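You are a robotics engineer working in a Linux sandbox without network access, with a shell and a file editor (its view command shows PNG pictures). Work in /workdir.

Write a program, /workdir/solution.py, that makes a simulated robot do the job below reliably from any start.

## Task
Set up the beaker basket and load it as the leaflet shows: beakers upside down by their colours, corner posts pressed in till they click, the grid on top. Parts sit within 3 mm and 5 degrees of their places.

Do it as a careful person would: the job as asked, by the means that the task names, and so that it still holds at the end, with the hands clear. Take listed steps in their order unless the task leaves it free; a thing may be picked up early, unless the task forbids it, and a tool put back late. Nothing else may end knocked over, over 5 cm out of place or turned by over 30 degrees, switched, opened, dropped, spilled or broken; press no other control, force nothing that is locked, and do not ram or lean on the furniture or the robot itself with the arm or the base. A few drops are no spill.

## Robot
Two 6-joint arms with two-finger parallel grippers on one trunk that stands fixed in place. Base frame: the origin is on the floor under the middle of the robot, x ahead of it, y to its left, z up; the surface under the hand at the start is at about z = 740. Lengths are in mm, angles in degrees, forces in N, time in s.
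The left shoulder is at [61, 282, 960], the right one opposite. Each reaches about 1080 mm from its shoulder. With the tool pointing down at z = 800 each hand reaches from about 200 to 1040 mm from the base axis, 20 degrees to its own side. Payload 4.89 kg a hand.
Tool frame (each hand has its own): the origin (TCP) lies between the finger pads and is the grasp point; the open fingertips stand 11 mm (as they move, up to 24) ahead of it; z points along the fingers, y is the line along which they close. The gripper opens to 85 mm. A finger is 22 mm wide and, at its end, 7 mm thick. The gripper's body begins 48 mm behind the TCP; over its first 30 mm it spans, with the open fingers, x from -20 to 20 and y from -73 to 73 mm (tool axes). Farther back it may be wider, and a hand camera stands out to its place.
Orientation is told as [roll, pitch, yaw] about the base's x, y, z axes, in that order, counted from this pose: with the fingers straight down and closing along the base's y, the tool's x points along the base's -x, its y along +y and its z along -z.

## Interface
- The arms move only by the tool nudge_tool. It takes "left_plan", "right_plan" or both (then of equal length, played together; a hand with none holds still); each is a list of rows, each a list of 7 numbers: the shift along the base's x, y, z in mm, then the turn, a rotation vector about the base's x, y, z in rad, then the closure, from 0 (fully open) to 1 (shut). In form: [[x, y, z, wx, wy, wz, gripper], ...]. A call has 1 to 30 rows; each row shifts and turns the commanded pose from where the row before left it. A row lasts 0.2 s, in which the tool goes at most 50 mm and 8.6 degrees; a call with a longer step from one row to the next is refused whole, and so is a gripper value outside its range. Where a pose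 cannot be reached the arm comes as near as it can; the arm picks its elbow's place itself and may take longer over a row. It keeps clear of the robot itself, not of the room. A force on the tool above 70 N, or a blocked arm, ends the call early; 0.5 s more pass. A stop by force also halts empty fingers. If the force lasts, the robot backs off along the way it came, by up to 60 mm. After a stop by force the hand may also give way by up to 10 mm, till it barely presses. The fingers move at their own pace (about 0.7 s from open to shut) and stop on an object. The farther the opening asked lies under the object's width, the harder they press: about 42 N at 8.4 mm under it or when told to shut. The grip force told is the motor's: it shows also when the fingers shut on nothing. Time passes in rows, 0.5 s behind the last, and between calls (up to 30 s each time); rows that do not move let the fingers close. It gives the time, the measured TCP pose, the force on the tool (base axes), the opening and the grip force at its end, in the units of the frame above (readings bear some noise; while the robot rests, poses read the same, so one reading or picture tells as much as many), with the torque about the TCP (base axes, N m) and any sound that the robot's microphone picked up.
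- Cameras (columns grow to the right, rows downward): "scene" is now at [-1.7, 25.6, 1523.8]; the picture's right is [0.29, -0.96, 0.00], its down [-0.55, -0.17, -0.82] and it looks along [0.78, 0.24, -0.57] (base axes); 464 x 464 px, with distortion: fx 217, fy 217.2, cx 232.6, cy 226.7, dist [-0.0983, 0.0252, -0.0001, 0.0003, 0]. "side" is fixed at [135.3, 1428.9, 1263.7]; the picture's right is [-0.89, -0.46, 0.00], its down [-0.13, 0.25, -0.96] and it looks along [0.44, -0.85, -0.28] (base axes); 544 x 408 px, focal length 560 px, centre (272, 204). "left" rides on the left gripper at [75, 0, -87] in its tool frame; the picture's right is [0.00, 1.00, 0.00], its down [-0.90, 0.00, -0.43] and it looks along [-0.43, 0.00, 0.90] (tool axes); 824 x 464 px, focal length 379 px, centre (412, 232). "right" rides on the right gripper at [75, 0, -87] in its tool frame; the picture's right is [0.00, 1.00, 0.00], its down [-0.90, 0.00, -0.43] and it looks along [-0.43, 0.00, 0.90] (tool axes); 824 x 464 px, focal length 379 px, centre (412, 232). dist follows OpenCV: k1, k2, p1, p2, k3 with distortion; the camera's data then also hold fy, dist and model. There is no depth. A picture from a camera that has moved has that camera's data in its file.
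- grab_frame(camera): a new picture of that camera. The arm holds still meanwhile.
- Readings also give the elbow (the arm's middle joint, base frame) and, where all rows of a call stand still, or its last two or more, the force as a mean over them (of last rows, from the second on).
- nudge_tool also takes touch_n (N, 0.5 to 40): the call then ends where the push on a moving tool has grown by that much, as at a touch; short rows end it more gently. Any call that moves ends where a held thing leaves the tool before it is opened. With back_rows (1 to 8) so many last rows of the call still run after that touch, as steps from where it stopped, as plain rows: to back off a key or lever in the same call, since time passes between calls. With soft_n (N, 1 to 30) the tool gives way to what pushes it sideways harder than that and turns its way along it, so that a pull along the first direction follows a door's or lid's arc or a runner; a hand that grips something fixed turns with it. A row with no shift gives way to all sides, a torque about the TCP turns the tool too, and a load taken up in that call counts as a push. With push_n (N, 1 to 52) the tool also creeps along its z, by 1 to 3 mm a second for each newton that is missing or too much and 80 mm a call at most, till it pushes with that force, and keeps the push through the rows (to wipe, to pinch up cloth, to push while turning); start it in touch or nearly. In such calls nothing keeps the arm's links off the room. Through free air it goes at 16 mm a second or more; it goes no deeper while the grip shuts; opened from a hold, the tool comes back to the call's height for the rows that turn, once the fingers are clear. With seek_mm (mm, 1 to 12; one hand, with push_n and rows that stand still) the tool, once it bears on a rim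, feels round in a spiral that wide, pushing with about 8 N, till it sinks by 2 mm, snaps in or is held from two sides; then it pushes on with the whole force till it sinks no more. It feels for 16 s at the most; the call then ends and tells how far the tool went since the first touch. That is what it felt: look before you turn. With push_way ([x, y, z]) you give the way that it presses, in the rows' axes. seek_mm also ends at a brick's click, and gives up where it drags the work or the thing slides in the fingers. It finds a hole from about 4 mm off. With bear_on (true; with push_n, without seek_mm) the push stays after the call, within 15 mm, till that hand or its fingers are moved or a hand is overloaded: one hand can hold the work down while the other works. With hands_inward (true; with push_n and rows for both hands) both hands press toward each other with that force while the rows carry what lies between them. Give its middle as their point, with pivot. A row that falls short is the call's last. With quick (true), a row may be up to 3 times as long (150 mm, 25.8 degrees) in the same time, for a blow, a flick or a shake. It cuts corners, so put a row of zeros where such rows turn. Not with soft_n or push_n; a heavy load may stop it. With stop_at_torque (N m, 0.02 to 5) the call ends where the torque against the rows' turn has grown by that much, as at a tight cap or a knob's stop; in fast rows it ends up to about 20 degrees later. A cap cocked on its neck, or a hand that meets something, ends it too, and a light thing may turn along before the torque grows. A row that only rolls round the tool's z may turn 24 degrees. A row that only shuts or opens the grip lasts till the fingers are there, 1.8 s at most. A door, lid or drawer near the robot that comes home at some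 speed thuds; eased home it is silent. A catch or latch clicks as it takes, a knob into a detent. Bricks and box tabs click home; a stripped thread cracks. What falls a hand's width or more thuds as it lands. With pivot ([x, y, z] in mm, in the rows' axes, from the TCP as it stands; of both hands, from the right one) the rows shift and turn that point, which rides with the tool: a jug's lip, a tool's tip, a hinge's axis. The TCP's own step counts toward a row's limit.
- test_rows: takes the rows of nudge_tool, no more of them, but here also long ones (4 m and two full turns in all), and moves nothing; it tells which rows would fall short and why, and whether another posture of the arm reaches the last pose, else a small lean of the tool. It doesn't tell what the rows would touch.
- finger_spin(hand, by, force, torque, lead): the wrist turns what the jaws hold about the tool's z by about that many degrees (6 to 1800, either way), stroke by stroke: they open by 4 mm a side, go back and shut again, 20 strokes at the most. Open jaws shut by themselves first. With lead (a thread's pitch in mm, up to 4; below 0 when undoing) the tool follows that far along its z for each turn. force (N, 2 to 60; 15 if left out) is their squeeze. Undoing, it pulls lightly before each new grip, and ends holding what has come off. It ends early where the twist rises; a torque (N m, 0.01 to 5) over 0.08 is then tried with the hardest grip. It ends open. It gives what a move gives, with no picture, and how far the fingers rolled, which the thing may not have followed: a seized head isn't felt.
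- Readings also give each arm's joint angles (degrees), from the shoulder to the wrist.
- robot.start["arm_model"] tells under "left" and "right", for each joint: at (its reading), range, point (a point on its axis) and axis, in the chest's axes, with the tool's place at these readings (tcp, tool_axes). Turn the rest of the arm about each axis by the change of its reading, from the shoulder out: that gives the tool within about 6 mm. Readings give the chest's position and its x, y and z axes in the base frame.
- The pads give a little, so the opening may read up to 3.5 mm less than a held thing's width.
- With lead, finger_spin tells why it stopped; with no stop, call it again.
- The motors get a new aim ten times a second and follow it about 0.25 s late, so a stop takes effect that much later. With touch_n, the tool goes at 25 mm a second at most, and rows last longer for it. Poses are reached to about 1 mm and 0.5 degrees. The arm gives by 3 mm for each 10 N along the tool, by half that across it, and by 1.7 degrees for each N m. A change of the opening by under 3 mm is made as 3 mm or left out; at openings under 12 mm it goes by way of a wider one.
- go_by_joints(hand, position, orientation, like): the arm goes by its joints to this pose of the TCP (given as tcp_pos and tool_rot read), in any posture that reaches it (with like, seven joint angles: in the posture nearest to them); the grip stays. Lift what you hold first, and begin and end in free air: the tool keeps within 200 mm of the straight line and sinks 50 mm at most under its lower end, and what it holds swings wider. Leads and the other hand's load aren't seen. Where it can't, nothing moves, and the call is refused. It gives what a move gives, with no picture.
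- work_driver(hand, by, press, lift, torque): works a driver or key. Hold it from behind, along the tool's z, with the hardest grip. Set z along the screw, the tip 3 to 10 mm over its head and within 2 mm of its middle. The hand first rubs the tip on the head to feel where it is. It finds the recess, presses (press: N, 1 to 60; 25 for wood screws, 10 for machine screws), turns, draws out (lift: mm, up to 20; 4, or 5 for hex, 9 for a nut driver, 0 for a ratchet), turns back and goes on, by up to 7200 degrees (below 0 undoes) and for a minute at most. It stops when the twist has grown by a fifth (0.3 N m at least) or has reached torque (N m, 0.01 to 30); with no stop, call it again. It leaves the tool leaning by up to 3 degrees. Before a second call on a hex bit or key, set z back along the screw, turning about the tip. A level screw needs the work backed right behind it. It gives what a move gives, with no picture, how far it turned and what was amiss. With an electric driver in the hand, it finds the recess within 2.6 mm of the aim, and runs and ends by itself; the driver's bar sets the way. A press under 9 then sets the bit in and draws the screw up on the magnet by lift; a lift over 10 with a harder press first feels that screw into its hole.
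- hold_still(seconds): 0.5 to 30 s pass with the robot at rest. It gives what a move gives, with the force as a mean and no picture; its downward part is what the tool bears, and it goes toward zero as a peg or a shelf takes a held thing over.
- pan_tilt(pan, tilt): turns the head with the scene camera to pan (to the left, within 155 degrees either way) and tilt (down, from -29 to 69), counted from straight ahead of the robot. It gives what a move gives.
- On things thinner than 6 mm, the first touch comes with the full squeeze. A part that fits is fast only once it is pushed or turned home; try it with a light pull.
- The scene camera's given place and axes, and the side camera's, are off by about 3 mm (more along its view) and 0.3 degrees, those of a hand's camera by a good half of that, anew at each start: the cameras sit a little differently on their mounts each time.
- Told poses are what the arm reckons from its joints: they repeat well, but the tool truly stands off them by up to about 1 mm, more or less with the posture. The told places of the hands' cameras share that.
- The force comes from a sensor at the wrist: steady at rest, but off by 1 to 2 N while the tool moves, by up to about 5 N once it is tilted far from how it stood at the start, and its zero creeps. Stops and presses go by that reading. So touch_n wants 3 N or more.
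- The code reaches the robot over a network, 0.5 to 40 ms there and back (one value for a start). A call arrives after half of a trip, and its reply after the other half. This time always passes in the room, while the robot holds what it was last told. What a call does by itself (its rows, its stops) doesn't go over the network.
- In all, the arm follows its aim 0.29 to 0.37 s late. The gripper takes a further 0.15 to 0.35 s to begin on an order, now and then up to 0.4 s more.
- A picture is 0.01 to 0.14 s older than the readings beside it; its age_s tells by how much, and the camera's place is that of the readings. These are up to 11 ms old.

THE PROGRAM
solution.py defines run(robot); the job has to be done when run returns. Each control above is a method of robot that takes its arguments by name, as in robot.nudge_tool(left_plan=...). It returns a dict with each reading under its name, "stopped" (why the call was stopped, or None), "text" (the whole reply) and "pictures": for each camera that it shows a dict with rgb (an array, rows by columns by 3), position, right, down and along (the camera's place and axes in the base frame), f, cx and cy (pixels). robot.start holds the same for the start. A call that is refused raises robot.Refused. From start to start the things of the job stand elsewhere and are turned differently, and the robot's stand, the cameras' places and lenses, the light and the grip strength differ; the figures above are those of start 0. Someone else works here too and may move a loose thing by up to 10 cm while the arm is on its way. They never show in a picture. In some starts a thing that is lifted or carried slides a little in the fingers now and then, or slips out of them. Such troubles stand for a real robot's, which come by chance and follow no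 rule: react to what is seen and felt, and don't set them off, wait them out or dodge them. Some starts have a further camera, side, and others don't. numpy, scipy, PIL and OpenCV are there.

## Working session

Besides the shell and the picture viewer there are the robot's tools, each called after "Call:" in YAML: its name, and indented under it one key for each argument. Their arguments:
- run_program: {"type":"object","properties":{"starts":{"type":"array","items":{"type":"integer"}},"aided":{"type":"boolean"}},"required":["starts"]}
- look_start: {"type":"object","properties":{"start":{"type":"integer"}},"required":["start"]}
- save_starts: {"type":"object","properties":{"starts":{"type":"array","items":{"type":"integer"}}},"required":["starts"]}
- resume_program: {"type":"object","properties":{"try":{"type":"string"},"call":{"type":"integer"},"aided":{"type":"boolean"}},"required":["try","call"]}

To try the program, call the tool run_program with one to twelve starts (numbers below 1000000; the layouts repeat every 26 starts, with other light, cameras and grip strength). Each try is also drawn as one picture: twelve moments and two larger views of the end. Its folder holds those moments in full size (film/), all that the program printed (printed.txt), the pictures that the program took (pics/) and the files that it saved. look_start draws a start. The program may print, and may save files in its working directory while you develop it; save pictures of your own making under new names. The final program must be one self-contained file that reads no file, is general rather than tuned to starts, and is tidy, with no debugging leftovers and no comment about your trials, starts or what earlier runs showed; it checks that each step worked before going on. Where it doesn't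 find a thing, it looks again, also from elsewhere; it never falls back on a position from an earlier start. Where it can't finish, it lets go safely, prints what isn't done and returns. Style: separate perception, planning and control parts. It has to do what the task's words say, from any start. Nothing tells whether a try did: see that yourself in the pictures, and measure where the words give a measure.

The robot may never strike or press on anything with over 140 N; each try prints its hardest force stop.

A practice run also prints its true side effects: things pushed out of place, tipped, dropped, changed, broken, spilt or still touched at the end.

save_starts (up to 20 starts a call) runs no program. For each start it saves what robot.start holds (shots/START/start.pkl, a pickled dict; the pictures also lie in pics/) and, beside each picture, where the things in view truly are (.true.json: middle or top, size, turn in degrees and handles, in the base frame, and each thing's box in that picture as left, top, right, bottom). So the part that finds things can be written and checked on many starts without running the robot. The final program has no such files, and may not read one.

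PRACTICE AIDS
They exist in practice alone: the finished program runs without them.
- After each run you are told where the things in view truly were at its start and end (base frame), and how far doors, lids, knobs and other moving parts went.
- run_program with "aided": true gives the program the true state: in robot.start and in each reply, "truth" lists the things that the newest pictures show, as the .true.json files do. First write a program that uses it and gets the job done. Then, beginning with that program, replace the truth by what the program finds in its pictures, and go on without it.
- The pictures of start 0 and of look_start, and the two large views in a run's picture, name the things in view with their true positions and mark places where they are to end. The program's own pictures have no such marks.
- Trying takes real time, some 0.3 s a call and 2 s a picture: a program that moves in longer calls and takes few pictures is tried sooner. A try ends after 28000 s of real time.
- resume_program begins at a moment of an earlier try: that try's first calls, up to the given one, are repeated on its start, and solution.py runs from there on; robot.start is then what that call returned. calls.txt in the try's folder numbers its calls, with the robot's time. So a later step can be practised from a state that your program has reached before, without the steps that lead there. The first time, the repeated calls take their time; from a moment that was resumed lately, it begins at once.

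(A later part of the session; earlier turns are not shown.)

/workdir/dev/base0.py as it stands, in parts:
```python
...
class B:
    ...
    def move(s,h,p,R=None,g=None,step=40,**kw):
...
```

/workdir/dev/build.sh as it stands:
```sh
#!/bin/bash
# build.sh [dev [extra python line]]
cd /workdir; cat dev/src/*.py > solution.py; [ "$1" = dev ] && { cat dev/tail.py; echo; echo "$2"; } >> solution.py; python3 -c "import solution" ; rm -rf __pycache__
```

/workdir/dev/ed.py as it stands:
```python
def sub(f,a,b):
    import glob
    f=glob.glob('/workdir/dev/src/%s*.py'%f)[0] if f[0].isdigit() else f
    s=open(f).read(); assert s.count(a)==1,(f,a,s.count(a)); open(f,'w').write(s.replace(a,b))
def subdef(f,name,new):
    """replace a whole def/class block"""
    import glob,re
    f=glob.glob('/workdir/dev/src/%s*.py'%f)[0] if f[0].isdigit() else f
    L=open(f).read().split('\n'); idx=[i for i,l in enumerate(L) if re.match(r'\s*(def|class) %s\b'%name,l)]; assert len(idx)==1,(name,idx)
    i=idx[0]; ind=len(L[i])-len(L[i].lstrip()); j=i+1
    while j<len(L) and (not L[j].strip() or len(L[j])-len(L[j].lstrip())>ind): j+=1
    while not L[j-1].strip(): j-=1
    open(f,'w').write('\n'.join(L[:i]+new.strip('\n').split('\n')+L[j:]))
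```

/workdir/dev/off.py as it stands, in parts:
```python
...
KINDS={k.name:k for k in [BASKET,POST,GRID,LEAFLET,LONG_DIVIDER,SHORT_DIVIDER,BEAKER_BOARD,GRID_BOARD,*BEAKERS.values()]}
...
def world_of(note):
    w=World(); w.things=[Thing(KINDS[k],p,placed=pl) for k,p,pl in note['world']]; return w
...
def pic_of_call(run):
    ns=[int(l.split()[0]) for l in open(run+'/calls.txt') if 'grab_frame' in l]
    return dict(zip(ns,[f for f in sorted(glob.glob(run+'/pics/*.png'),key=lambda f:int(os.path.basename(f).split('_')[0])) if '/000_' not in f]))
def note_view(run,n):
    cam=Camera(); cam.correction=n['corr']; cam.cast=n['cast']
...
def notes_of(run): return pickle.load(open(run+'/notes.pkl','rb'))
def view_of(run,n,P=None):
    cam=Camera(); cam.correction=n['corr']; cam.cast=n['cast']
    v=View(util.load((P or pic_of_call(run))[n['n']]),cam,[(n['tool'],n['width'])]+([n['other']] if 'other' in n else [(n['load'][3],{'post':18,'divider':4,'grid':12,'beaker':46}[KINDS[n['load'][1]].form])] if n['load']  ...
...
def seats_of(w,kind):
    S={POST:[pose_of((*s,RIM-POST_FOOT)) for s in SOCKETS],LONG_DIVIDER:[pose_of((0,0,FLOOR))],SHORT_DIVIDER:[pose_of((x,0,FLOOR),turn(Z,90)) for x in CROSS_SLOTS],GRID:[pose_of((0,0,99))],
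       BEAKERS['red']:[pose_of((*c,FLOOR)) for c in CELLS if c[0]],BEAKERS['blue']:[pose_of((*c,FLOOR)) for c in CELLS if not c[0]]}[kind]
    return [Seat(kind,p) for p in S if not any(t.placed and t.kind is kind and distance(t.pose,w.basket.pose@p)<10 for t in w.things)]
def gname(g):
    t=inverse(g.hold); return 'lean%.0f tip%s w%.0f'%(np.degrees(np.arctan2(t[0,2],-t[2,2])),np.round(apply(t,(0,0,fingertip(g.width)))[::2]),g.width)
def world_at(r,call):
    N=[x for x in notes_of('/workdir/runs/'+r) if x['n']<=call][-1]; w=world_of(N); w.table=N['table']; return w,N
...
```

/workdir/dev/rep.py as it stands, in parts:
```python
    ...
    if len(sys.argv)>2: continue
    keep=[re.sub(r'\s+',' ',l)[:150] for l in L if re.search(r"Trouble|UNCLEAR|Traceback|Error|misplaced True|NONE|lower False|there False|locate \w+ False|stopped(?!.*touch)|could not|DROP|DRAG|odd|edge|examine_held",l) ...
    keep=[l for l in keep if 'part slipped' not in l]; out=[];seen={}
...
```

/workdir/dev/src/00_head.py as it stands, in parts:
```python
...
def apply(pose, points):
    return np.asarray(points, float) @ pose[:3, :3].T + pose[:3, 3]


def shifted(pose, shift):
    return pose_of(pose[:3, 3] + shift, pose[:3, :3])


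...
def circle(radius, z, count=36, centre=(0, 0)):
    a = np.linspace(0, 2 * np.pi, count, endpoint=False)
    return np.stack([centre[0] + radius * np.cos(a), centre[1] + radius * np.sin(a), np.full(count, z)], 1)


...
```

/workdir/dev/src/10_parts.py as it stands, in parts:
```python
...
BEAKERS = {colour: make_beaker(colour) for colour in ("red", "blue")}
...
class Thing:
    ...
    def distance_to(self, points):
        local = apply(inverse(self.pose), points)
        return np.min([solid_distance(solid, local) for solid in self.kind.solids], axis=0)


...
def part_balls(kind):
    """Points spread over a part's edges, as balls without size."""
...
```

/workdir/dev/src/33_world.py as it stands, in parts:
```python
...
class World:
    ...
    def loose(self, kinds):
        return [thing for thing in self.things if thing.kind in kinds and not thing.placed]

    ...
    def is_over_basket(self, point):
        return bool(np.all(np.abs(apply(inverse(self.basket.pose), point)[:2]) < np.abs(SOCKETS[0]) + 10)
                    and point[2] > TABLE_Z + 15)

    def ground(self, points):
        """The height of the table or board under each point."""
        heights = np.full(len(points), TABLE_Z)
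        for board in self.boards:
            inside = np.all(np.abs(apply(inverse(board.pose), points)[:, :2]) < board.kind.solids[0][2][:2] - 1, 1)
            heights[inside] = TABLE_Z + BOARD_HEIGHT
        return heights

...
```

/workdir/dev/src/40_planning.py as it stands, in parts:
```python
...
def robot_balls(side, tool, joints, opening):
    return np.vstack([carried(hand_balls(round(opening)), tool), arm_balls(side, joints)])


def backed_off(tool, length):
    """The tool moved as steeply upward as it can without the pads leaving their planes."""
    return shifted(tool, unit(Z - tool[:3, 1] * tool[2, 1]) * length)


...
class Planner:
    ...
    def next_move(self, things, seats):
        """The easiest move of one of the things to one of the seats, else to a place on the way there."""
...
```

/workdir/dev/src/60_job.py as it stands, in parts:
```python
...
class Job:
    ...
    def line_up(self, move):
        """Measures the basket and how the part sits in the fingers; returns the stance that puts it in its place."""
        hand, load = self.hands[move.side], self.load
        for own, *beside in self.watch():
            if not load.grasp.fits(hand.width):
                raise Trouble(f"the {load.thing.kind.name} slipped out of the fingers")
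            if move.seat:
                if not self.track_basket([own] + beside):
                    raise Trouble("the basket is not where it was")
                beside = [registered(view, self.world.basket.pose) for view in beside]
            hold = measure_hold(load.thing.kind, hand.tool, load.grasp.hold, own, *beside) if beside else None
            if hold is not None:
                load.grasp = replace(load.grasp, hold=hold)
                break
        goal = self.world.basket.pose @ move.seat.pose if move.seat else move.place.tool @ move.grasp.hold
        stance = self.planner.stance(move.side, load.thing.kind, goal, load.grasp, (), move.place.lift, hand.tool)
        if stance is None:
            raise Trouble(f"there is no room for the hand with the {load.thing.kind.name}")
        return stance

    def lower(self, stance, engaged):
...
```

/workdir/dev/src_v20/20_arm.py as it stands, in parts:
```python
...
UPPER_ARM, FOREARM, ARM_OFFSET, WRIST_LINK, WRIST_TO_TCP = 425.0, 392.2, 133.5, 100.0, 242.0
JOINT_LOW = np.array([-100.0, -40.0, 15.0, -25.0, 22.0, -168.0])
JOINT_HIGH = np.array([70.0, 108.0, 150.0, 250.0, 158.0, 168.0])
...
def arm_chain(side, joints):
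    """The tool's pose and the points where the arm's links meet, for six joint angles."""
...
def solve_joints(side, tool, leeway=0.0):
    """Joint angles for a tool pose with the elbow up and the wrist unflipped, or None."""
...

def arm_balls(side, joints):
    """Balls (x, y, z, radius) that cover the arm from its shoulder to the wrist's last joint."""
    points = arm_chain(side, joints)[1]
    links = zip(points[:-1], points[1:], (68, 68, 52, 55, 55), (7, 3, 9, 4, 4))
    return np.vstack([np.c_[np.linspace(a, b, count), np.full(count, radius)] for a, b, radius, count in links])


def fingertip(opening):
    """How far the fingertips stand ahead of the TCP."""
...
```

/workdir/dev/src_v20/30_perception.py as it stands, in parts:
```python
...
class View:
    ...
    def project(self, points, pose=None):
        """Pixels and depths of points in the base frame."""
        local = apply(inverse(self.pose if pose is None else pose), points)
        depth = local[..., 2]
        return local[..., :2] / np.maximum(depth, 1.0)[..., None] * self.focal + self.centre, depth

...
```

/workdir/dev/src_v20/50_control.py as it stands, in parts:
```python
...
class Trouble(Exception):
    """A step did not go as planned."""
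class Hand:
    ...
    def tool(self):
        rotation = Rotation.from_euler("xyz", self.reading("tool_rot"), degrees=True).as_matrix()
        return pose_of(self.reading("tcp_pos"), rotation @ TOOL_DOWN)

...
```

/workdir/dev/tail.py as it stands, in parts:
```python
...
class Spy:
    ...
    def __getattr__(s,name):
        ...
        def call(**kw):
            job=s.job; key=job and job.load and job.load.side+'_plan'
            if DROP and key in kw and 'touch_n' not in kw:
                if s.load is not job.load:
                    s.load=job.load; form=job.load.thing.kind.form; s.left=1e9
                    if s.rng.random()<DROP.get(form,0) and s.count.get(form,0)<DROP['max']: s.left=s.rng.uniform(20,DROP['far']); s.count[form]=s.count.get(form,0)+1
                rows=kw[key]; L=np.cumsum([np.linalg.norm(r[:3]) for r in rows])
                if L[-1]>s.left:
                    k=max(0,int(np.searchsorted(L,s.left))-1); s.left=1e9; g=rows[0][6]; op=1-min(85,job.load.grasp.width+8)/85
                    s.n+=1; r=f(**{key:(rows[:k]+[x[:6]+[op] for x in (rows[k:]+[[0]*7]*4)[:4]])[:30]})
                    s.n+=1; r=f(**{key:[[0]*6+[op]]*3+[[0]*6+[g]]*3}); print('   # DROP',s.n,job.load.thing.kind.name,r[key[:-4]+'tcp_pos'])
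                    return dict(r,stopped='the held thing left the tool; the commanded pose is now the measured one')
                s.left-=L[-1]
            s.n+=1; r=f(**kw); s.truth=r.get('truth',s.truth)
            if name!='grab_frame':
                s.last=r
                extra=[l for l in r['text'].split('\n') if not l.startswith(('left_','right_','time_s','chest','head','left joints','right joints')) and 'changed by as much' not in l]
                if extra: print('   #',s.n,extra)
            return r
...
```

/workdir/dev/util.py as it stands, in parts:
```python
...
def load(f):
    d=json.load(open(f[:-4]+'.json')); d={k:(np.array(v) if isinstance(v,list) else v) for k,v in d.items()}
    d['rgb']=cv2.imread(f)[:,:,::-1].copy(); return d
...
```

```bash
cd /workdir; cat > /tmp/t.py <<'E'
exec(open('/workdir/dev/off.py').read())
run='/workdir/runs/021_start102'; P=pic_of_call(run)
a=cv2.imread(run+'/film/07_871s.png'); print(a.shape)
b=cv2.imread(P[132]); a=cv2.resize(a[100:332,200:432],(464,464),interpolation=cv2.INTER_CUBIC)
cv2.imwrite('/tmp/a.png',np.hstack([a,b]))
E
OMP_NUM_THREADS=1 python3 /tmp/t.py; sed -n 124,150p runs/021_start102/calls.txt | tr '\n' ';'; cut -c1-190 runs/021_start102/printed.txt | sed -n '50,400p' | grep -v "hardest press of base, trunk or arm so far: 68 N'\]$" | grep -v "track_basket\|is_still_there True\|misplaced False" | head -60
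```

```text
(400, 640, 3)
124 261.6 s nudge_tool;125 261.6 s grab_frame;126 265.4 s nudge_tool;127 266.8 s nudge_tool;128 266.9 s grab_frame;129 269.8 s nudge_tool;130 272.5 s nudge_tool;131 274.0 s nudge_tool;132 275.6 s nudge_tool;133 278.4 s nudge_tool;134 283.3 s nudge_tool;135 283.3 s grab_frame;136 283.4 s grab_frame;137 285.1 s nudge_tool;138 291.4 s nudge_tool;139 293.4 s nudge_tool;140 295.5 s nudge_tool;141 295.5 s grab_frame;142 295.6 s grab_frame;143 305.0 s nudge_tool;144 307.4 s nudge_tool;145 307.4 s grab_frame;146 311.3 s nudge_tool;147 311.4 s grab_frame;148 317.1 s nudge_tool;149 318.6 s nudge_tool;150 318.6 s grab_frame;147 lower False right [ 0.6  0.9 10.4] lean 69 (true-est -0.1 -1.1 -2.1 y0.0 t0.3)
Trouble: the red beaker does not go into its place.
153 lower True right [ 0.1  0.1 -1.3] lean 29 (true-est 1.7 -0.6 1.0 y0.0 t0.4)
170 look_around [787.4 189.7 927. ] lacking []
      odd juice beaker [837.0, 100.0, 766.0] yaw -92 tilt 95 seen 2 off
170 next_move DRAG red beaker [838.5  99.3 765.2] by [-60.   -0.5   0. ]
174 locate left True red beaker q1.05 (true-est -0.8 0.6 0.7 y0.0 t0.7)
174 next_move DRAG red beaker [837.8  99.4 765.3] by [-60.   -0.3   0. ]
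188 look_around [777.8  99.1 765.3] lacking []
      odd juice beaker [779.0, 103.0, 765.0] yaw -92 tilt 95 seen 1 off
188 next_move DRAG red beaker [780.  102.2 765.7] by [-20.   -0.3   0. ]
192 locate left True red beaker q1.04 (true-est -1.1 0.8 -0.7 y0.0 t0.7)
192 next_move DRAG red beaker [780.1 102.2 765.7] by [-20.   -0.3   0. ]
206 look_around [760.1 101.9 765.7] lacking []
      odd juice beaker [759.0, 102.0, 765.0] yaw -92 tilt 95 seen 1 off
211 locate right True red beaker q0.96 (true-est -0.1 0.3 -0.7 y0.0 t0.7)
223 measure_hold 2 red beaker slid 1.8 0.4 q1.01 (true-est -0.8 -0.8 -1.7 y0.0 t0.6)
225 lower True right [0.2 0.4 1.9] lean 35 (true-est -0.2 -1.3 -1.4 y0.0 t0.9)
241 locate right True corner post q1.05 (true-est 0.0 -0.0 0.0 y0.0 t0.0)
252 measure_hold 2 corner post slid 2.6 4.0 q1.03 (true-est -0.2 0.1 -0.2 y0.0 t0.1)
254 lower True right [-0.1 -0.2  1.3] lean 41 (true-est -0.1 -0.3 -0.4 y0.0 t-0.3)
266 press 20 [922.8 170.3 866.9] F[-0.9, 0.9, 5.5] w8.0
272 locate left True corner post q1.15 (true-est -1.1 -0.0 0.1 y0.0 t-0.0)
   # 280 ['heard: thud', 'hardest press of base, trunk or arm so far: 68 N', 'stopped in row 9 (left hand): the held thing left the tool; the commanded pose is now the measured one']
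Trouble: the part slipped out of the fingers.
295 look_around [742.6  82.9 929.8] lacking []
295 next_move RELAY [727.6 -53.6 756.7] to [663.5 200.8 767.3]
300 locate right True corner post q1.05 (true-est -0.1 0.6 0.1 y0.0 t-0.0)
300 next_move RELAY [726.1 -53.6 756.9] to [663.5 200.8 767.3]
311 measure_hold 2 corner post slid 1.9 0.2 q1.24 (true-est 0.2 -0.6 -1.8 y0.0 t0.1)
Trouble: there is no room for the hand with the corner post.
330 look_around [663.5 200.5 899.2] lacking []
334 locate left True corner post q1.16 (true-est -0.5 0.4 0.0 y0.0 t-0.0)
345 measure_hold 2 corner post slid 0.0 0.0 q0.79 (true-est -0.7 -0.4 -0.0 y0.0 t-0.3)
347 lower True left [0.2 0.2 1. ] lean 45 (true-est -0.1 -0.2 -0.0 y0.0 t-0.2)
359 press 20 [732.9 397.9 865.5] F[0.1, -0.1, 1.1] w8.0
361 next_move RELAY [ 688.4 -116.   757. ] to [654.  157.7 767.4]
365 locate left True corner post q1.05 (true-est -1.2 0.0 0.1 y0.0 t-0.0)
365 next_move RELAY [ 689.2 -116.   756.9] to [654.  157.7 767.4]
376 measure_hold 2 corner post slid 0.0 0.0 q0.66 (true-est -0.7 -0.3 0.2 y0.0 t-0.2)
378 lower True left [ 0.4 -0.3  0. ] lean 0 (true-est -0.4 0.2 0.1 y0.0 t-0.2)
385 locate left True corner post q1.16 (true-est -0.6 0.4 0.0 y0.0 t-0.0)
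396 measure_hold 2 corner post slid 0.0 0.0 q0.75 (true-est -0.3 -0.2 -1.5 y0.0 t-0.2)
398 lower True left [-0.   0.1  2.3] lean 45 (true-est -0.6 0.0 -1.4 y0.0 t0.5)
410 press 20 [759.  152.9 866.2] F[0.1, -0.2, 4.3] w8.0
412 press 35 [758.7 152.7 862.5] F[1.0, -1.0, 0.7] w8.0
414 next_move RELAY [787.1 122.7 749. ] to [753.2  35.5 775.3]
418 locate left True corner post q1.09 (true-est -1.8 0.4 0.0 y0.0 t-0.0)
418 next_move RELAY [786.8 122.6 749. ] to [675.  121.3 769.9]
429 measure_hold UNCLEAR corner post (true-est -0.9 1.2 0.1 y0.0 t0.2)
432 measure_hold 2 corner post slid 0.0 0.0 q0.52 (true-est -1.0 1.3 0.2 y0.0 t0.2)
434 lower True left [-0.1  0.3 -0.1] lean 0 (true-est -0.9 0.8 0.1 y0.0 t0.2)
441 locate left True corner post q1.14 (true-est -1.3 -0.3 0.0 y0.0 t-0.0)
452 measure_hold UNCLEAR corner post (true-est -0.4 -0.6 -0.7 y0.0 t-0.1)
455 measure_hold UNCLEAR corner post (true-est -0.4 -0.5 -0.7 y0.0 t-0.1)
458 measure_hold UNCLEAR corner post (true-est -0.4 -0.5 -0.7 y0.0 t-0.1)
460 lower True left [-0.  -0.3  2.1] lean 36 (true-est -0.4 -0.7 -1.1 y0.0 t-0.1)
472 press 20 [904.6 414.5 867. ] F[0.4, -0.4, 6.1] w8.0
474 press 35 [904.6 414.8 862.5] F[1.5, 1.6, 3.0] w8.0
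486 locate left True hold-down grid q1.24 (true-est -1.0 0.3 -2.1 y0.2 t-0.1)Traceback (most recent call last):
  File "/tmp/t.py", line 4, in <module>
    b=cv2.imread(P[132]); a=cv2.resize(a[100:332,200:432],(464,464),interpolation=cv2.INTER_CUBIC)
                 ~^^^^^
KeyError: 132
```

View /tmp/a.png

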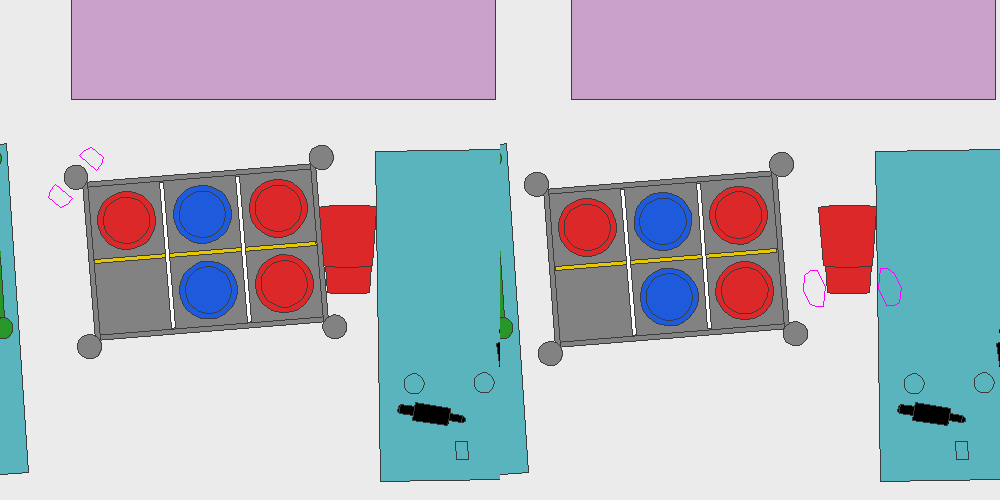

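```bash
cd /workdir; python3 - <<'E'
exec(open('/workdir/dev/ed.py').read())
sub('/workdir/dev/off.py',"""    ns=[int(l.split()[0]) for l in open(run+'/calls.txt') if 'grab_frame' in l]
""","""    ns=[int(l.split()[0]) for l in open(run+'/calls.txt') if 'grab_frame' in l]
    if os.path.exists(run+'/notes.pkl'): ns=[n['n'] for n in pickle.load(open(run+'/notes.pkl','rb'))[:-1]]
""")
E
cat > /tmp/t.py <<'E'
exec(open('/workdir/dev/off.py').read())
run='/workdir/runs/021_start102'; P=pic_of_call(run)
a=cv2.imread(run+'/film/07_871s.png')
n=[x for x in notes_of(run) if x['n']==132][0]; v=view_of(run,n,P); b=v.rgb[:,:,::-1].copy()
for ball in n['balls'][n['balls'][:,3]>50]:
    p,d=v.project(ball[:3])
    if d>60: cv2.circle(b,tuple(int(x) for x in p),int(v.focal*ball[3]/d),(255,0,255))
a=cv2.resize(a[80:312,300:532],(464,464),interpolation=cv2.INTER_CUBIC)
cv2.imwrite('/tmp/a.png',np.hstack([a,b]))
E
OMP_NUM_THREADS=1 python3 /tmp/t.py
```

```text
(no output)
```

View /tmp/a.png

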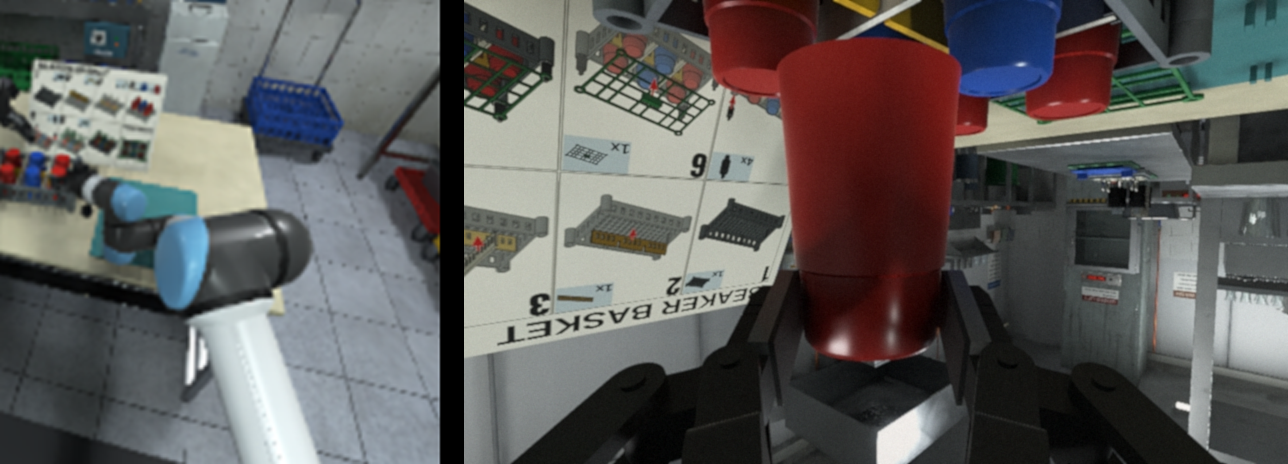

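```bash
cd /workdir; cat > /tmp/t.py <<'E'
exec(open('/workdir/dev/off.py').read())
import re
out=[]
for run in sorted(glob.glob('/workdir/runs/01[3-9]*')+glob.glob('/workdir/runs/021*')):
    if not os.path.exists(run+'/notes.pkl'): continue
    N=notes_of(run); txt=open(run+'/printed.txt').read()
    byn={n['n']:n for n in N[:-1]}
    ev=[]
    for m in re.finditer(r'^(\d+) is_still_there True',txt,re.M):
        n=byn.get(int(m[1]))
        if n: ev.append((n,n['side'],backed_off(n['tool'],-42),'pick'))
    for m in re.finditer(r'^(\d+) lower (\w+) (\w+) \[(.*?)\]',txt,re.M):
        c=[n for n in N[:-1] if n['n']<=int(m[1])][-1]
        if not c['load'] or int(m[1])-c['n']>3: continue
        k=KINDS[c['load'][1]]; tool=c['load'][3]; p=tool@c['load'][2]; w=world_of(c)
        low=apply(p,part_balls(k)[:,:3])[:,2].min()
        z={'post':788,'beaker':748,'divider':748,'grid':839}[k.form] if w.is_over_basket(p[:3,3]) else w.ground(p[None,:3,3])[0]
        ev.append((c,c['load'][0],shifted(tool,Z*(z-low+float(m[4].split()[2]))),'put'+m[2]))
    for n,s,t,tag in ev:
        j=solve_joints(s,t,8)
        if j is None: continue
        P=arm_chain(s,j)[1]; w=world_of(n)
        d=[min([p[2]-740]+[x.distance_to(p[None])[0] for x in w.things]) for p in P[3:]]
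        out.append((d[0],d[1],d[2],run[-11:],n['n'],s,tag,np.round(P[3]),round(j[1]+j[2])))
for k in (0,1):
    for o in sorted(out,key=lambda o:o[k])[:12]: print('%.0f %.0f %.0f'%o[:3],*o[3:])
    print()
print(len(out),np.percentile([o[0] for o in out],[1,2,5,10,20]))
E
OMP_NUM_THREADS=1 python3 /tmp/t.py
```

```text
66 124 174 016_start83 535 left pick [610. 163. 874.] 142
69 73 163 21_start102 145 right putFalse [ 665. -113.  833.] 134
70 74 163 21_start102 139 right putFalse [ 663. -112.  833.] 135
70 70 151 21_start102 214 right pick [543. -42. 810.] 145
70 74 163 21_start102 133 right putFalse [ 664. -113.  834.] 135
70 75 164 21_start102 127 right putFalse [ 664. -112.  834.] 134
71 135 175 017_start89 490 left pick [603. 203. 875.] 144
72 131 145 017_start93 602 left pick [642. 100. 880.] 134
73 113 161 013_start57 306 left pick [605. 187. 875.] 143
76 90 96 017_start93 368 right pick [ 672. -125.  833.] 134
81 115 140 013_start65 361 left putTrue [690. 126. 905.] 127
86 144 190 013_start65 491 left pick [617. -35. 884.] 125

86 63 112 014_start75 423 left pick [777. 201. 918.] 118
70 70 151 21_start102 214 right pick [543. -42. 810.] 145
69 73 163 21_start102 145 right putFalse [ 665. -113.  833.] 134
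70 74 163 21_start102 139 right putFalse [ 663. -112.  833.] 135
70 74 163 21_start102 133 right putFalse [ 664. -113.  834.] 135
70 75 164 21_start102 127 right putFalse [ 664. -112.  834.] 134
89 86 105 013_start57 362 left pick [595. 225. 877.] 146
94 89 178 014_start70 312 right putTrue [ 681. -233.  853.] 138
76 90 96 017_start93 368 right pick [ 672. -125.  833.] 134
91 91 166 013_start55 377 left pick [476. 206. 831.] 162
97 93 178 013_start65 302 right putTrue [ 657. -291.  855.] 143
121 94 105 016_start79 383 left pick [679. 436. 903.] 138

1416 [ 88.81  96.36 129.93 173.19 202.61]
```

```bash
cd /workdir; cat > /tmp/e.py <<'E'
exec(open('/workdir/dev/ed.py').read())
subdef('20','arm_balls','''
def arm_balls(side, joints):
    """Balls (x, y, z, radius) that cover the arm from its shoulder to the wrist's last joint."""
    points = arm_chain(side, joints)[1]
    links = zip(points[:-1], points[1:], (68, 68, 56, 60, 55), (7, 3, 9, 4, 4))
    balls = [np.c_[np.linspace(a, b, count), np.full(count, radius)] for a, b, radius, count in links]
    return np.vstack(balls + [np.append(points[3], FOREARM_END)])
''')
sub('20','''JOINT_LOW = ''','''FOREARM_END = 80.0                                  # how far the forearm stands out about the wrist's first joint
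JOINT_LOW = ''')
sub('60','''        if stance is None:
            raise Trouble(f"there is no room for the hand with the {load.thing.kind.name}")
        return stance
''','''        if stance is None and move.seat:
            raise Trouble(f"there is no room for the hand with the {load.thing.kind.name}")
        return stance or replace(move.place)
''')
sub('/workdir/dev/rep.py','Trouble|UNCLEAR','Trouble|leant|UNCLEAR')
sub('/workdir/dev/tail.py',"'left joints','right joints')","'left joints','right joints','hardest')")
E
python3 /tmp/e.py; cat > /tmp/t.py <<'E'
exec(open('/workdir/dev/off.py').read())
w,N=world_at('021_start102',116); pl=Planner(w); w.basket_home=np.array([834,245,0.]); t=w.loose([BEAKERS['red']])[0]
t0=time.time(); m=pl.next_move([t],seats_of(w,t.kind)); print(time.time()-t0,type(m),m.side,gname(m.grasp),m.seat is not None,m.place.tool)
E
OMP_NUM_THREADS=1 python3 /tmp/t.py; dev/build.sh dev "MAX_TROUBLES=5; DROP={'divider':0.0,'beaker':0.3,'post':0.25,'grid':0.0,'max':1,'far':150}"
```

```text
1.4030027389526367 <class '__main__.Transfer'> left lean68 tip[ 4. 70.] w46 True [[ -0.37   0.     0.93 783.76]
 [  0.     1.     0.   203.97]
 [ -0.93   0.    -0.37 826.37]
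 [  0.     0.     0.     1.  ]]
```

Call:
run_program:
  starts: [141,106,107,108,109,110,111,112]
  aided: true

```text
start 141: the program ran to its end; ended at 1021 s after 448 calls; force stops 0; side effects: none; picture: runs/022_start141/film.png
truly, at the start (base frame, mm): beaker basket middle [747.0, 323.0, 772.0], turned -154.0 degrees; long divider middle [686.0, 651.0, 776.0], turned -95.0 degrees; short divider middle [626.0, 656.0, 776.0], turned -95.0 degrees; short divider middle [635.0, 5.0, 776.0], turned -90.0 degrees; juice beaker middle [887.0, 5.0, 790.0], turned -90.0 degrees; juice beaker middle [777.0, 103.0, 790.0], turned -112.0 degrees; juice beaker middle [779.0, -152.0, 788.0], turned -99.0 degrees; juice beaker middle [903.0, -90.0, 790.0], turned -178.0 degrees; juice beaker middle [795.0, 5.0, 790.0], turned -90.0 degrees; juice beaker middle [887.0, 97.0, 790.0], turned -90.0 degrees; hold-down grid middle [826.0, 639.0, 770.0], turned -95.0 degrees; corner post middle [674.0, 97.0, 757.0], turned -17.0 degrees; corner post middle [671.0, 53.0, 757.0], turned -33.0 degrees; corner post middle [742.0, 23.0, 757.0], turned -62.0 degrees; corner post middle [565.0, -146.0, 749.0], turned -120.0 degrees; beaker basket beaker board middle [770.0, 5.0, 752.0], turned -90.0 degrees
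truly, at the end (base frame, mm): beaker basket middle [746.0, 323.0, 772.0], turned -154.0 degrees; long divider middle [745.0, 323.0, 776.0], turned -154.0 degrees; short divider middle [780.0, 339.0, 776.0], turned 116.0 degrees; short divider middle [711.0, 307.0, 776.0], turned -65.0 degrees; juice beaker middle [831.0, 321.0, 790.0], turned -78.0 degrees; juice beaker middle [730.0, 357.0, 790.0], turned -118.0 degrees; juice beaker middle [660.0, 323.0, 790.0], turned -116.0 degrees; juice beaker middle [693.0, 256.0, 790.0], turned -124.0 degrees; juice beaker middle [762.0, 288.0, 790.0], turned -88.0 degrees; juice beaker middle [797.0, 390.0, 790.0], turned -86.0 degrees; hold-down grid middle [746.0, 323.0, 852.0], turned -155.0 degrees; corner post middle [893.0, 299.0, 822.0], turned 170.0 degrees; corner post middle [820.0, 453.0, 822.0], turned -157.0 degrees; corner post middle [598.0, 347.0, 822.0], turned 50.0 degrees; corner post middle [671.0, 193.0, 822.0], turned -89.0 degrees; beaker basket grid board middle [761.0, 644.0, 752.0], turned -95.0 degrees
                                                                                                                                                                                                                                                                                                                                                                                                                                                                                                                                                                                                                                                                                                                                                                                                                                                                                                                                                                                                                                                                                                                                                                                                                                                                                                                                                          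                                                                                                                                                                                                                                                                                                                                                                                                                                                                                                                                                                                                                                                                                                                                                                                                                                                                                                                                                                                                                                                                                                                                                                                                                                  cpu 154

start 106: the program ran to its end; ended at 1248 s after 527 calls; force stops 0; side effects: none; picture: runs/022_start106/film.png
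truly, at the start (base frame, mm): beaker basket middle [835.0, 208.0, 772.0], turned -88.0 degrees; long divider middle [697.0, 524.0, 776.0], turned -93.0 degrees; short divider middle [637.0, 528.0, 776.0], turned -93.0 degrees; short divider middle [631.0, -91.0, 776.0], turned -92.0 degrees; juice beaker middle [883.0, -101.0, 790.0], turned -92.0 degrees; juice beaker middle [759.0, 2.0, 790.0], turned 178.0 degrees; juice beaker middle [787.0, -189.0, 790.0], turned -92.0 degrees; juice beaker middle [960.0, -186.0, 786.0], turned -69.0 degrees; juice beaker middle [791.0, -97.0, 790.0], turned -92.0 degrees; juice beaker middle [904.0, -11.0, 790.0], turned -137.0 degrees; hold-down grid middle [882.0, 594.0, 770.0], turned 8.0 degrees; corner post middle [706.0, 38.0, 757.0], turned 91.0 degrees; corner post middle [710.0, -81.0, 757.0], turned 87.0 degrees; corner post middle [735.0, -150.0, 757.0], turned -61.0 degrees; corner post middle [680.0, -255.0, 750.0], turned 139.0 degrees; beaker basket beaker board middle [766.0, -96.0, 752.0], turned -92.0 degrees
truly, at the end (base frame, mm): beaker basket middle [835.0, 208.0, 772.0], turned -88.0 degrees; long divider middle [835.0, 209.0, 776.0], turned 92.0 degrees; short divider middle [834.0, 246.0, 776.0], turned -178.0 degrees; short divider middle [837.0, 170.0, 776.0], turned 2.0 degrees; juice beaker middle [795.0, 284.0, 790.0], turned 58.0 degrees; juice beaker middle [874.0, 209.0, 790.0], turned 147.0 degrees; juice beaker middle [800.0, 131.0, 790.0], turned -55.0 degrees; juice beaker middle [876.0, 134.0, 790.0], turned -31.0 degrees; juice beaker middle [798.0, 208.0, 790.0], turned -18.0 degrees; juice beaker middle [871.0, 286.0, 790.0], turned -69.0 degrees; hold-down grid middle [836.0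, 207.0, 852.0], turned -88.0 degrees; corner post middle [916.0, 334.0, 822.0], turned 96.0 degrees; corner post middle [755.0, 82.0, 822.0], turned -50.0 degrees; corner post middle [746.0, 328.0, 822.0], turned 49.0 degrees; corner post middle [924.0, 88.0, 822.0], turned 58.0 degrees; beaker basket grid board middle [772.0, 520.0, 752.0], turned -93.0 degrees
                                                                                                                                                                                                                                                                                                                                                                                                                                                                                                                                                                                                                                                                                                                                                                                                                                                                                                                                                                                                                                                                                                                                                                                                                                                                                                                                                                                                                                                                                                                                                                                                                                                                                                                                                                                                                                                                                                                                                                                                                                                                                                                  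                                                                                                                                                                                                                                                                                                                                                                                                                                                                          cpu 262

start 107: the program ran to its end; ended at 1426 s after 593 calls; force stops 0; side effects: none; picture: runs/022_start107/film.png
truly, at the start (base frame, mm): beaker basket middle [835.0, 208.0, 772.0], turned -90.0 degrees; long divider middle [695.0, 515.0, 776.0], turned -90.0 degrees; short divider middle [635.0, 515.0, 776.0], turned -90.0 degrees; short divider middle [625.0, -106.0, 776.0], turned -92.0 degrees; juice beaker middle [891.0, -143.0, 790.0], turned -165.0 degrees; juice beaker middle [812.0, -23.0, 790.0], turned 178.0 degrees; juice beaker middle [753.0, -210.0, 790.0], turned -180.0 degrees; juice beaker middle [1090.0, -103.0, 782.0], turned -14.0 degrees; juice beaker middle [785.0, -113.0, 790.0], turned -92.0 degrees; juice beaker middle [900.0, -29.0, 790.0], turned 33.0 degrees; hold-down grid middle [836.0, 515.0, 770.0], turned -90.0 degrees; corner post middle [686.0, 89.0, 749.0], turned -81.0 degrees; corner post middle [721.0, -74.0, 757.0], turned -5.0 degrees; corner post middle [732.0, -126.0, 757.0], turned -29.0 degrees; corner post middle [687.0, -214.0, 783.0], turned -92.0 degrees; beaker basket beaker board middle [760.0, -112.0, 752.0], turned -92.0 degrees
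truly, at the end (base frame, mm): beaker basket middle [835.0, 209.0, 772.0], turned -90.0 degrees; long divider middle [836.0, 210.0, 776.0], turned 90.0 degrees; short divider middle [835.0, 248.0, 776.0], turned -180.0 degrees; short divider middle [836.0, 172.0, 776.0], turned 0.0 degrees; juice beaker middle [873.0, 134.0, 790.0], turned -120.0 degrees; juice beaker middle [797.0, 210.0, 790.0], turned 158.0 degrees; juice beaker middle [797.0, 134.0, 790.0], turned -136.0 degrees; juice beaker middle [798.0, 286.0, 790.0], turned -16.0 degrees; juice beaker middle [873.0, 210.0, 790.0], turned -117.0 degrees; juice beaker middle [873.0, 286.0, 790.0], turned 4.0 degrees; hold-down grid middle [836.0, 210.0, 852.0], turned 90.0 degrees; corner post middle [750.0, 332.0, 822.0], turned 24.0 degrees; corner post middle [920.0, 333.0, 822.0], turned 123.0 degrees; corner post middle [751.0, 86.0, 822.0], turned 178.0 degrees; corner post middle [921.0, 87.0, 822.0], turned 149.0 degrees; beaker basket grid board middle [770.0, 515.0, 752.0], turned -90.0 degrees
                                                                                                                                                                                                                                                                                                                                                                                                                                                                                                                                                                                                                                                                                                                                                                                                                                                                                                                                                                                                                                                                                                                                                                                                                                                                                                                                                                     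                                                                                                                                                                                                                                                                                                                                                                                                                                                                                                                                                                                                                                                                                                                                                                                                                                                                                                                                                                                                                                                                                                                                                                                                                       cpu 332

start 108: the program ran to its end; ended at 1397 s after 567 calls; force stops 0; side effects: none; picture: runs/022_start108/film.png
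truly, at the start (base frame, mm): beaker basket middle [812.0, 151.0, 772.0], turned -90.0 degrees; long divider middle [688.0, 455.0, 776.0], turned -91.0 degrees; short divider middle [628.0, 456.0, 776.0], turned -91.0 degrees; short divider middle [630.0, -165.0, 776.0], turned -86.0 degrees; juice beaker middle [881.0, -146.0, 790.0], turned -86.0 degrees; juice beaker middle [771.0, -36.0, 790.0], turned -93.0 degrees; juice beaker middle [810.0, -270.0, 790.0], turned 180.0 degrees; juice beaker middle [926.0, -231.0, 790.0], turned 50.0 degrees; juice beaker middle [789.0, -153.0, 790.0], turned -86.0 degrees; juice beaker middle [874.0, -54.0, 790.0], turned -86.0 degrees; hold-down grid middle [829.0, 454.0, 770.0], turned -91.0 degrees; corner post middle [698.0, -81.0, 757.0], turned -123.0 degrees; corner post middle [688.0, -144.0, 757.0], turned 100.0 degrees; corner post middle [728.0, -174.0, 757.0], turned 28.0 degrees; corner post middle [738.0, -278.0, 757.0], turned 18.0 degrees; beaker basket grid board middle [763.0, 455.0, 752.0], turned -91.0 degrees
truly, at the end (base frame, mm): beaker basket middle [813.0, 151.0, 772.0], turned -90.0 degrees; long divider middle [813.0, 151.0, 776.0], turned 90.0 degrees; short divider middle [813.0, 189.0, 776.0], turned 180.0 degrees; short divider middle [813.0, 113.0, 776.0], turned 0.0 degrees; juice beaker middle [851.0, 227.0, 790.0], turned 104.0 degrees; juice beaker middle [850.0, 151.0, 790.0], turned -117.0 degrees; juice beaker middle [774.0, 75.0, 790.0], turned -133.0 degrees; juice beaker middle [775.0, 227.0, 790.0], turned 95.0 degrees; juice beaker middle [774.0, 151.0, 790.0], turned -42.0 degrees; juice beaker middle [851.0, 74.0, 790.0], turned -48.0 degrees; hold-down grid middle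 [813.0, 150.0, 852.0], turned 90.0 degrees; corner post middle [727.0, 28.0, 822.0], turned -101.0 degrees; corner post middle [728.0, 274.0, 822.0], turned -163.0 degrees; corner post middle [898.0, 274.0, 822.0], turned 119.0 degrees; corner post middle [897.0, 28.0, 822.0], turned -103.0 degrees; beaker basket grid board middle [763.0, 455.0, 752.0], turned -91.0 degrees
                                                                                                                                                                                                                                                                                                                                                                                                                                                                                                                                                                                                                                                                                                                                                                                                                                                                                                                                                                                                                                                                                                                                                                                                                                                                                                                                                                                                                                                                                                                                                                                                                                                                                                                                                                                                                                                                                                                                                                                                                                                                                                      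                                                                                                                                                                                                                                                                                                                                                                                                                                                                                      cpu 324

start 109: the program ran to its end; ended at 1453 s after 625 calls; force stops 0; side effects: none; picture: runs/022_start109/film.png
truly, at the start (base frame, mm): beaker basket middle [762.0, 198.0, 772.0], turned -6.0 degrees; long divider middle [691.0, 541.0, 776.0], turned -85.0 degrees; short divider middle [632.0, 536.0, 776.0], turned -85.0 degrees; short divider middle [633.0, -94.0, 776.0], turned -95.0 degrees; juice beaker middle [884.0, -115.0, 790.0], turned -95.0 degrees; juice beaker middle [803.0, 10.0, 790.0], turned -161.0 degrees; juice beaker middle [769.0, -229.0, 790.0], turned 61.0 degrees; juice beaker middle [906.0, -209.0, 790.0], turned -37.0 degrees; juice beaker middle [792.0, -107.0, 790.0], turned -95.0 degrees; juice beaker middle [891.0, -23.0, 790.0], turned -95.0 degrees; hold-down grid middle [832.0, 553.0, 770.0], turned -85.0 degrees; corner post middle [671.0, -7.0, 757.0], turned -7.0 degrees; corner post middle [670.0, -78.0, 757.0], turned 68.0 degrees; corner post middle [658.0, -142.0, 757.0], turned 5.0 degrees; corner post middle [656.0, -211.0, 757.0], turned -76.0 degrees; beaker basket beaker board middle [767.0, -105.0, 752.0], turned -95.0 degrees
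truly, at the end (base frame, mm): beaker basket middle [762.0, 200.0, 772.0], turned -6.0 degrees; long divider middle [763.0, 199.0, 776.0], turned 174.0 degrees; short divider middle [725.0, 204.0, 776.0], turned 84.0 degrees; short divider middle [800.0, 196.0, 776.0], turned -96.0 degrees; juice beaker middle [842.0, 229.0, 790.0], turned -113.0 degrees; juice beaker middle [760.0, 163.0, 790.0], turned -165.0 degrees; juice beaker middle [683.0, 170.0, 790.0], turned 89.0 degrees; juice beaker middle [834.0, 154.0, 790.0], turned -14.0 degrees; juice beaker middle [768.0, 237.0, 790.0], turned -117.0 degrees; juice beaker middle [691.0, 246.0, 790.0], turned -76.0 degrees; hold-down grid middle [763.0, 200.0, 852.0], turned 174.0 degrees; corner post middle [649.0, 297.0, 822.0], turned 33.0 degrees; corner post middle [893.0, 272.0, 822.0], turned 144.0 degrees; corner post middle [631.0, 127.0, 822.0], turned -146.0 degrees; corner post middle [876.0, 102.0, 822.0], turned -98.0 degrees; beaker basket grid board middle [766.0, 548.0, 752.0], turned -85.0 degrees
                                                                                                                                                                                                                                                                                                                                                                                                                                                                                                                                                                                                                                                                                                                                                                                                                                                                                                                                                                                                                                                                                                                                                                                                                                                                                                                                                                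                                                                                                                                                                                                                                                                                                                                                                                                                                                                                                                                                                                                                                                                                                                                                                                                                                                                                                                                                                                                                                                                                                                                                                                                                            cpu 300

start 110: the program ran to its end; ended at 1188 s after 497 calls; force stops 0; side effects: none; picture: runs/022_start110/film.png
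truly, at the start (base frame, mm): beaker basket middle [816.0, 161.0, 772.0], turned -85.0 degrees; long divider middle [701.0, 472.0, 776.0], turned -91.0 degrees; short divider middle [641.0, 473.0, 776.0], turned -91.0 degrees; short divider middle [635.0, -145.0, 776.0], turned -90.0 degrees; juice beaker middle [917.0, -152.0, 790.0], turned 166.0 degrees; juice beaker middle [795.0, -53.0, 790.0], turned -90.0 degrees; juice beaker middle [778.0, -274.0, 790.0], turned 94.0 degrees; juice beaker middle [919.0, -249.0, 790.0], turned 170.0 degrees; juice beaker middle [795.0, -145.0, 790.0], turned -90.0 degrees; juice beaker middle [887.0, -53.0, 790.0], turned -90.0 degrees; hold-down grid middle [842.0, 469.0, 770.0], turned -91.0 degrees; corner post middle [628.0, -17.0, 757.0], turned -159.0 degrees; corner post middle [722.0, -95.0, 757.0], turned -1.0 degrees; corner post middle [680.0, -120.0, 757.0], turned 14.0 degrees; corner post middle [640.0, -252.0, 757.0], turned 74.0 degrees; beaker basket beaker board middle [770.0, -145.0, 752.0], turned -90.0 degrees
truly, at the end (base frame, mm): beaker basket middle [816.0, 161.0, 772.0], turned -85.0 degrees; long divider middle [816.0, 161.0, 776.0], turned 95.0 degrees; short divider middle [811.0, 199.0, 776.0], turned -175.0 degrees; short divider middle [819.0, 123.0, 776.0], turned 5.0 degrees; juice beaker middle [771.0, 235.0, 790.0], turned -157.0 degrees; juice beaker middle [778.0, 158.0, 790.0], turned -62.0 degrees; juice beaker middle [847.0, 240.0, 790.0], turned 94.0 degrees; juice beaker middle [859.0, 89.0, 790.0], turned -140.0 degrees; juice beaker middle [854.0, 165.0, 790.0], turned -97.0 degrees; juice beaker middle [784.0, 83.0, 790.0], turned -60.0 degrees; hold-down grid middle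 [816.0, 160.0, 852.0], turned 95.0 degrees; corner post middle [742.0, 31.0, 822.0], turned -144.0 degrees; corner post middle [720.0, 276.0, 822.0], turned 77.0 degrees; corner post middle [889.0, 291.0, 822.0], turned 101.0 degrees; corner post middle [911.0, 46.0, 822.0], turned -170.0 degrees; beaker basket grid board middle [776.0, 470.0, 752.0], turned -91.0 degrees
                                                                                                                                                                                                                                                                                                                                                                                                                                                                                                                                                                                                                                                                                                                                                                                                                                                                                                                                                                                                                                                                                                                                                                                                                                                                                                                                                                                                                                                                                                                                                                                                                                                                                                                                                                                                                                                                                                                                                                                                                                                                                                        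                                                                                                                                                                                                                                                                                                                                                                                                                                                                                    cpu 250

start 111: the program ran to its end; ended at 1364 s after 574 calls; force stops 0; side effects: none; picture: runs/022_start111/film.png
truly, at the start (base frame, mm): beaker basket middle [801.0, 103.0, 772.0], turned -89.0 degrees; long divider middle [698.0, 408.0, 776.0], turned -91.0 degrees; short divider middle [638.0, 408.0, 776.0], turned -91.0 degrees; short divider middle [635.0, -195.0, 776.0], turned -90.0 degrees; juice beaker middle [887.0, -195.0, 790.0], turned -90.0 degrees; juice beaker middle [795.0, -103.0, 790.0], turned -90.0 degrees; juice beaker middle [784.0, -348.0, 788.0], turned 55.0 degrees; juice beaker middle [984.0, -279.0, 782.0], turned 112.0 degrees; juice beaker middle [795.0, -195.0, 790.0], turned -90.0 degrees; juice beaker middle [887.0, -103.0, 790.0], turned -90.0 degrees; hold-down grid middle [839.0, 407.0, 770.0], turned -91.0 degrees; corner post middle [678.0, -62.0, 757.0], turned -17.0 degrees; corner post middle [692.0, -131.0, 757.0], turned -105.0 degrees; corner post middle [733.0, -223.0, 757.0], turned -33.0 degrees; corner post middle [646.0, -356.0, 750.0], turned 47.0 degrees; beaker basket beaker board middle [770.0, -195.0, 752.0], turned -90.0 degrees
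truly, at the end (base frame, mm): beaker basket middle [802.0, 102.0, 772.0], turned -89.0 degrees; long divider middle [803.0, 101.0, 776.0], turned 91.0 degrees; short divider middle [802.0, 140.0, 776.0], turned -179.0 degrees; short divider middle [803.0, 63.0, 776.0], turned 1.0 degrees; juice beaker middle [766.0, 25.0, 790.0], turned -50.0 degrees; juice beaker middle [840.0, 103.0, 790.0], turned -106.0 degrees; juice beaker middle [763.0, 176.0, 790.0], turned -165.0 degrees; juice beaker middle [839.0, 179.0, 790.0], turned 162.0 degrees; juice beaker middle [765.0, 101.0, 790.0], turned -44.0 degrees; juice beaker middle [842.0, 27.0, 790.0], turned -58.0 degrees; hold-down grid middle [803.0, 102.0, 852.0], turned 91.0 degrees; corner post middle [885.0, 227.0, 822.0], turned 155.0 degrees; corner post middle [720.0, -23.0, 822.0], turned -120.0 degrees; corner post middle [715.0, 223.0, 822.0], turned 13.0 degrees; corner post middle [890.0, -19.0, 822.0], turned -165.0 degrees; beaker basket grid board middle [773.0, 407.0, 752.0], turned -91.0 degrees
                                                                                                                                                                                                                                                                                                                                                                                                                                                                                                                                                                                                                                                                                                                                                                                                                                                                                                                                                                                                                                                                                                                                                                                                                                                                                                                                                                   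                                                                                                                                                                                                                                                                                                                                                                                                                                                                                                                                                                                                                                                                                                                                                                                                                                                                                                                                                                                                                                                                                                                                                                                                                         cpu 343

start 112: the program ran to its end; ended at 1187 s after 528 calls; force stops 0; side effects: none; picture: runs/022_start112/film.png
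truly, at the start (base frame, mm): beaker basket middle [838.0, 207.0, 772.0], turned -90.0 degrees; long divider middle [744.0, 520.0, 776.0], turned -95.0 degrees; short divider middle [684.0, 525.0, 776.0], turned -95.0 degrees; short divider middle [685.0, -95.0, 776.0], turned -90.0 degrees; juice beaker middle [942.0, -116.0, 790.0], turned 95.0 degrees; juice beaker middle [808.0, -9.0, 790.0], turned 6.0 degrees; juice beaker middle [853.0, -232.0, 790.0], turned -164.0 degrees; juice beaker middle [1002.0, -215.0, 787.0], turned -153.0 degrees; juice beaker middle [845.0, -95.0, 790.0], turned -90.0 degrees; juice beaker middle [955.0, 13.0, 790.0], turned 15.0 degrees; hold-down grid middle [885.0, 508.0, 770.0], turned -95.0 degrees; corner post middle [738.0, -5.0, 757.0], turned 26.0 degrees; corner post middle [726.0, -47.0, 757.0], turned 16.0 degrees; corner post middle [715.0, -100.0, 757.0], turned 21.0 degrees; corner post middle [706.0, -270.0, 749.0], turned 92.0 degrees; beaker basket grid board middle [819.0, 513.0, 752.0], turned -95.0 degrees
truly, at the end (base frame, mm): beaker basket middle [838.0, 208.0, 772.0], turned -90.0 degrees; long divider middle [838.0, 209.0, 776.0], turned 90.0 degrees; short divider middle [838.0, 246.0, 776.0], turned -180.0 degrees; short divider middle [838.0, 170.0, 776.0], turned 0.0 degrees; juice beaker middle [877.0, 133.0, 790.0], turned 134.0 degrees; juice beaker middle [876.0, 208.0, 790.0], turned -18.0 degrees; juice beaker middle [801.0, 132.0, 790.0], turned -121.0 degrees; juice beaker middle [800.0, 284.0, 790.0], turned -110.0 degrees; juice beaker middle [800.0, 208.0, 790.0], turned -105.0 degrees; juice beaker middle [875.0, 285.0, 790.0], turned 78.0 degrees; hold-down grid middle [838.0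, 208.0, 852.0], turned 90.0 degrees; corner post middle [754.0, 85.0, 822.0], turned -167.0 degrees; corner post middle [922.0, 332.0, 822.0], turned 157.0 degrees; corner post middle [752.0, 331.0, 822.0], turned 73.0 degrees; corner post middle [924.0, 86.0, 822.0], turned 30.0 degrees
                                                                                                                                                                                                                                                                                                                                                                                                                                                                                                                                                                                                                                                                                                                                                                                                                                                                                                                                                                                                                                                                                                                                                                                                                                                                                                                                                                                                                                                                                                                                                                                                                                                                                                                                                                                                                                                                                                                                                                                                                                                                                                                                                                                              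                                                                                                                                                                                                                                                                                                                                                                                              cpu 201
```

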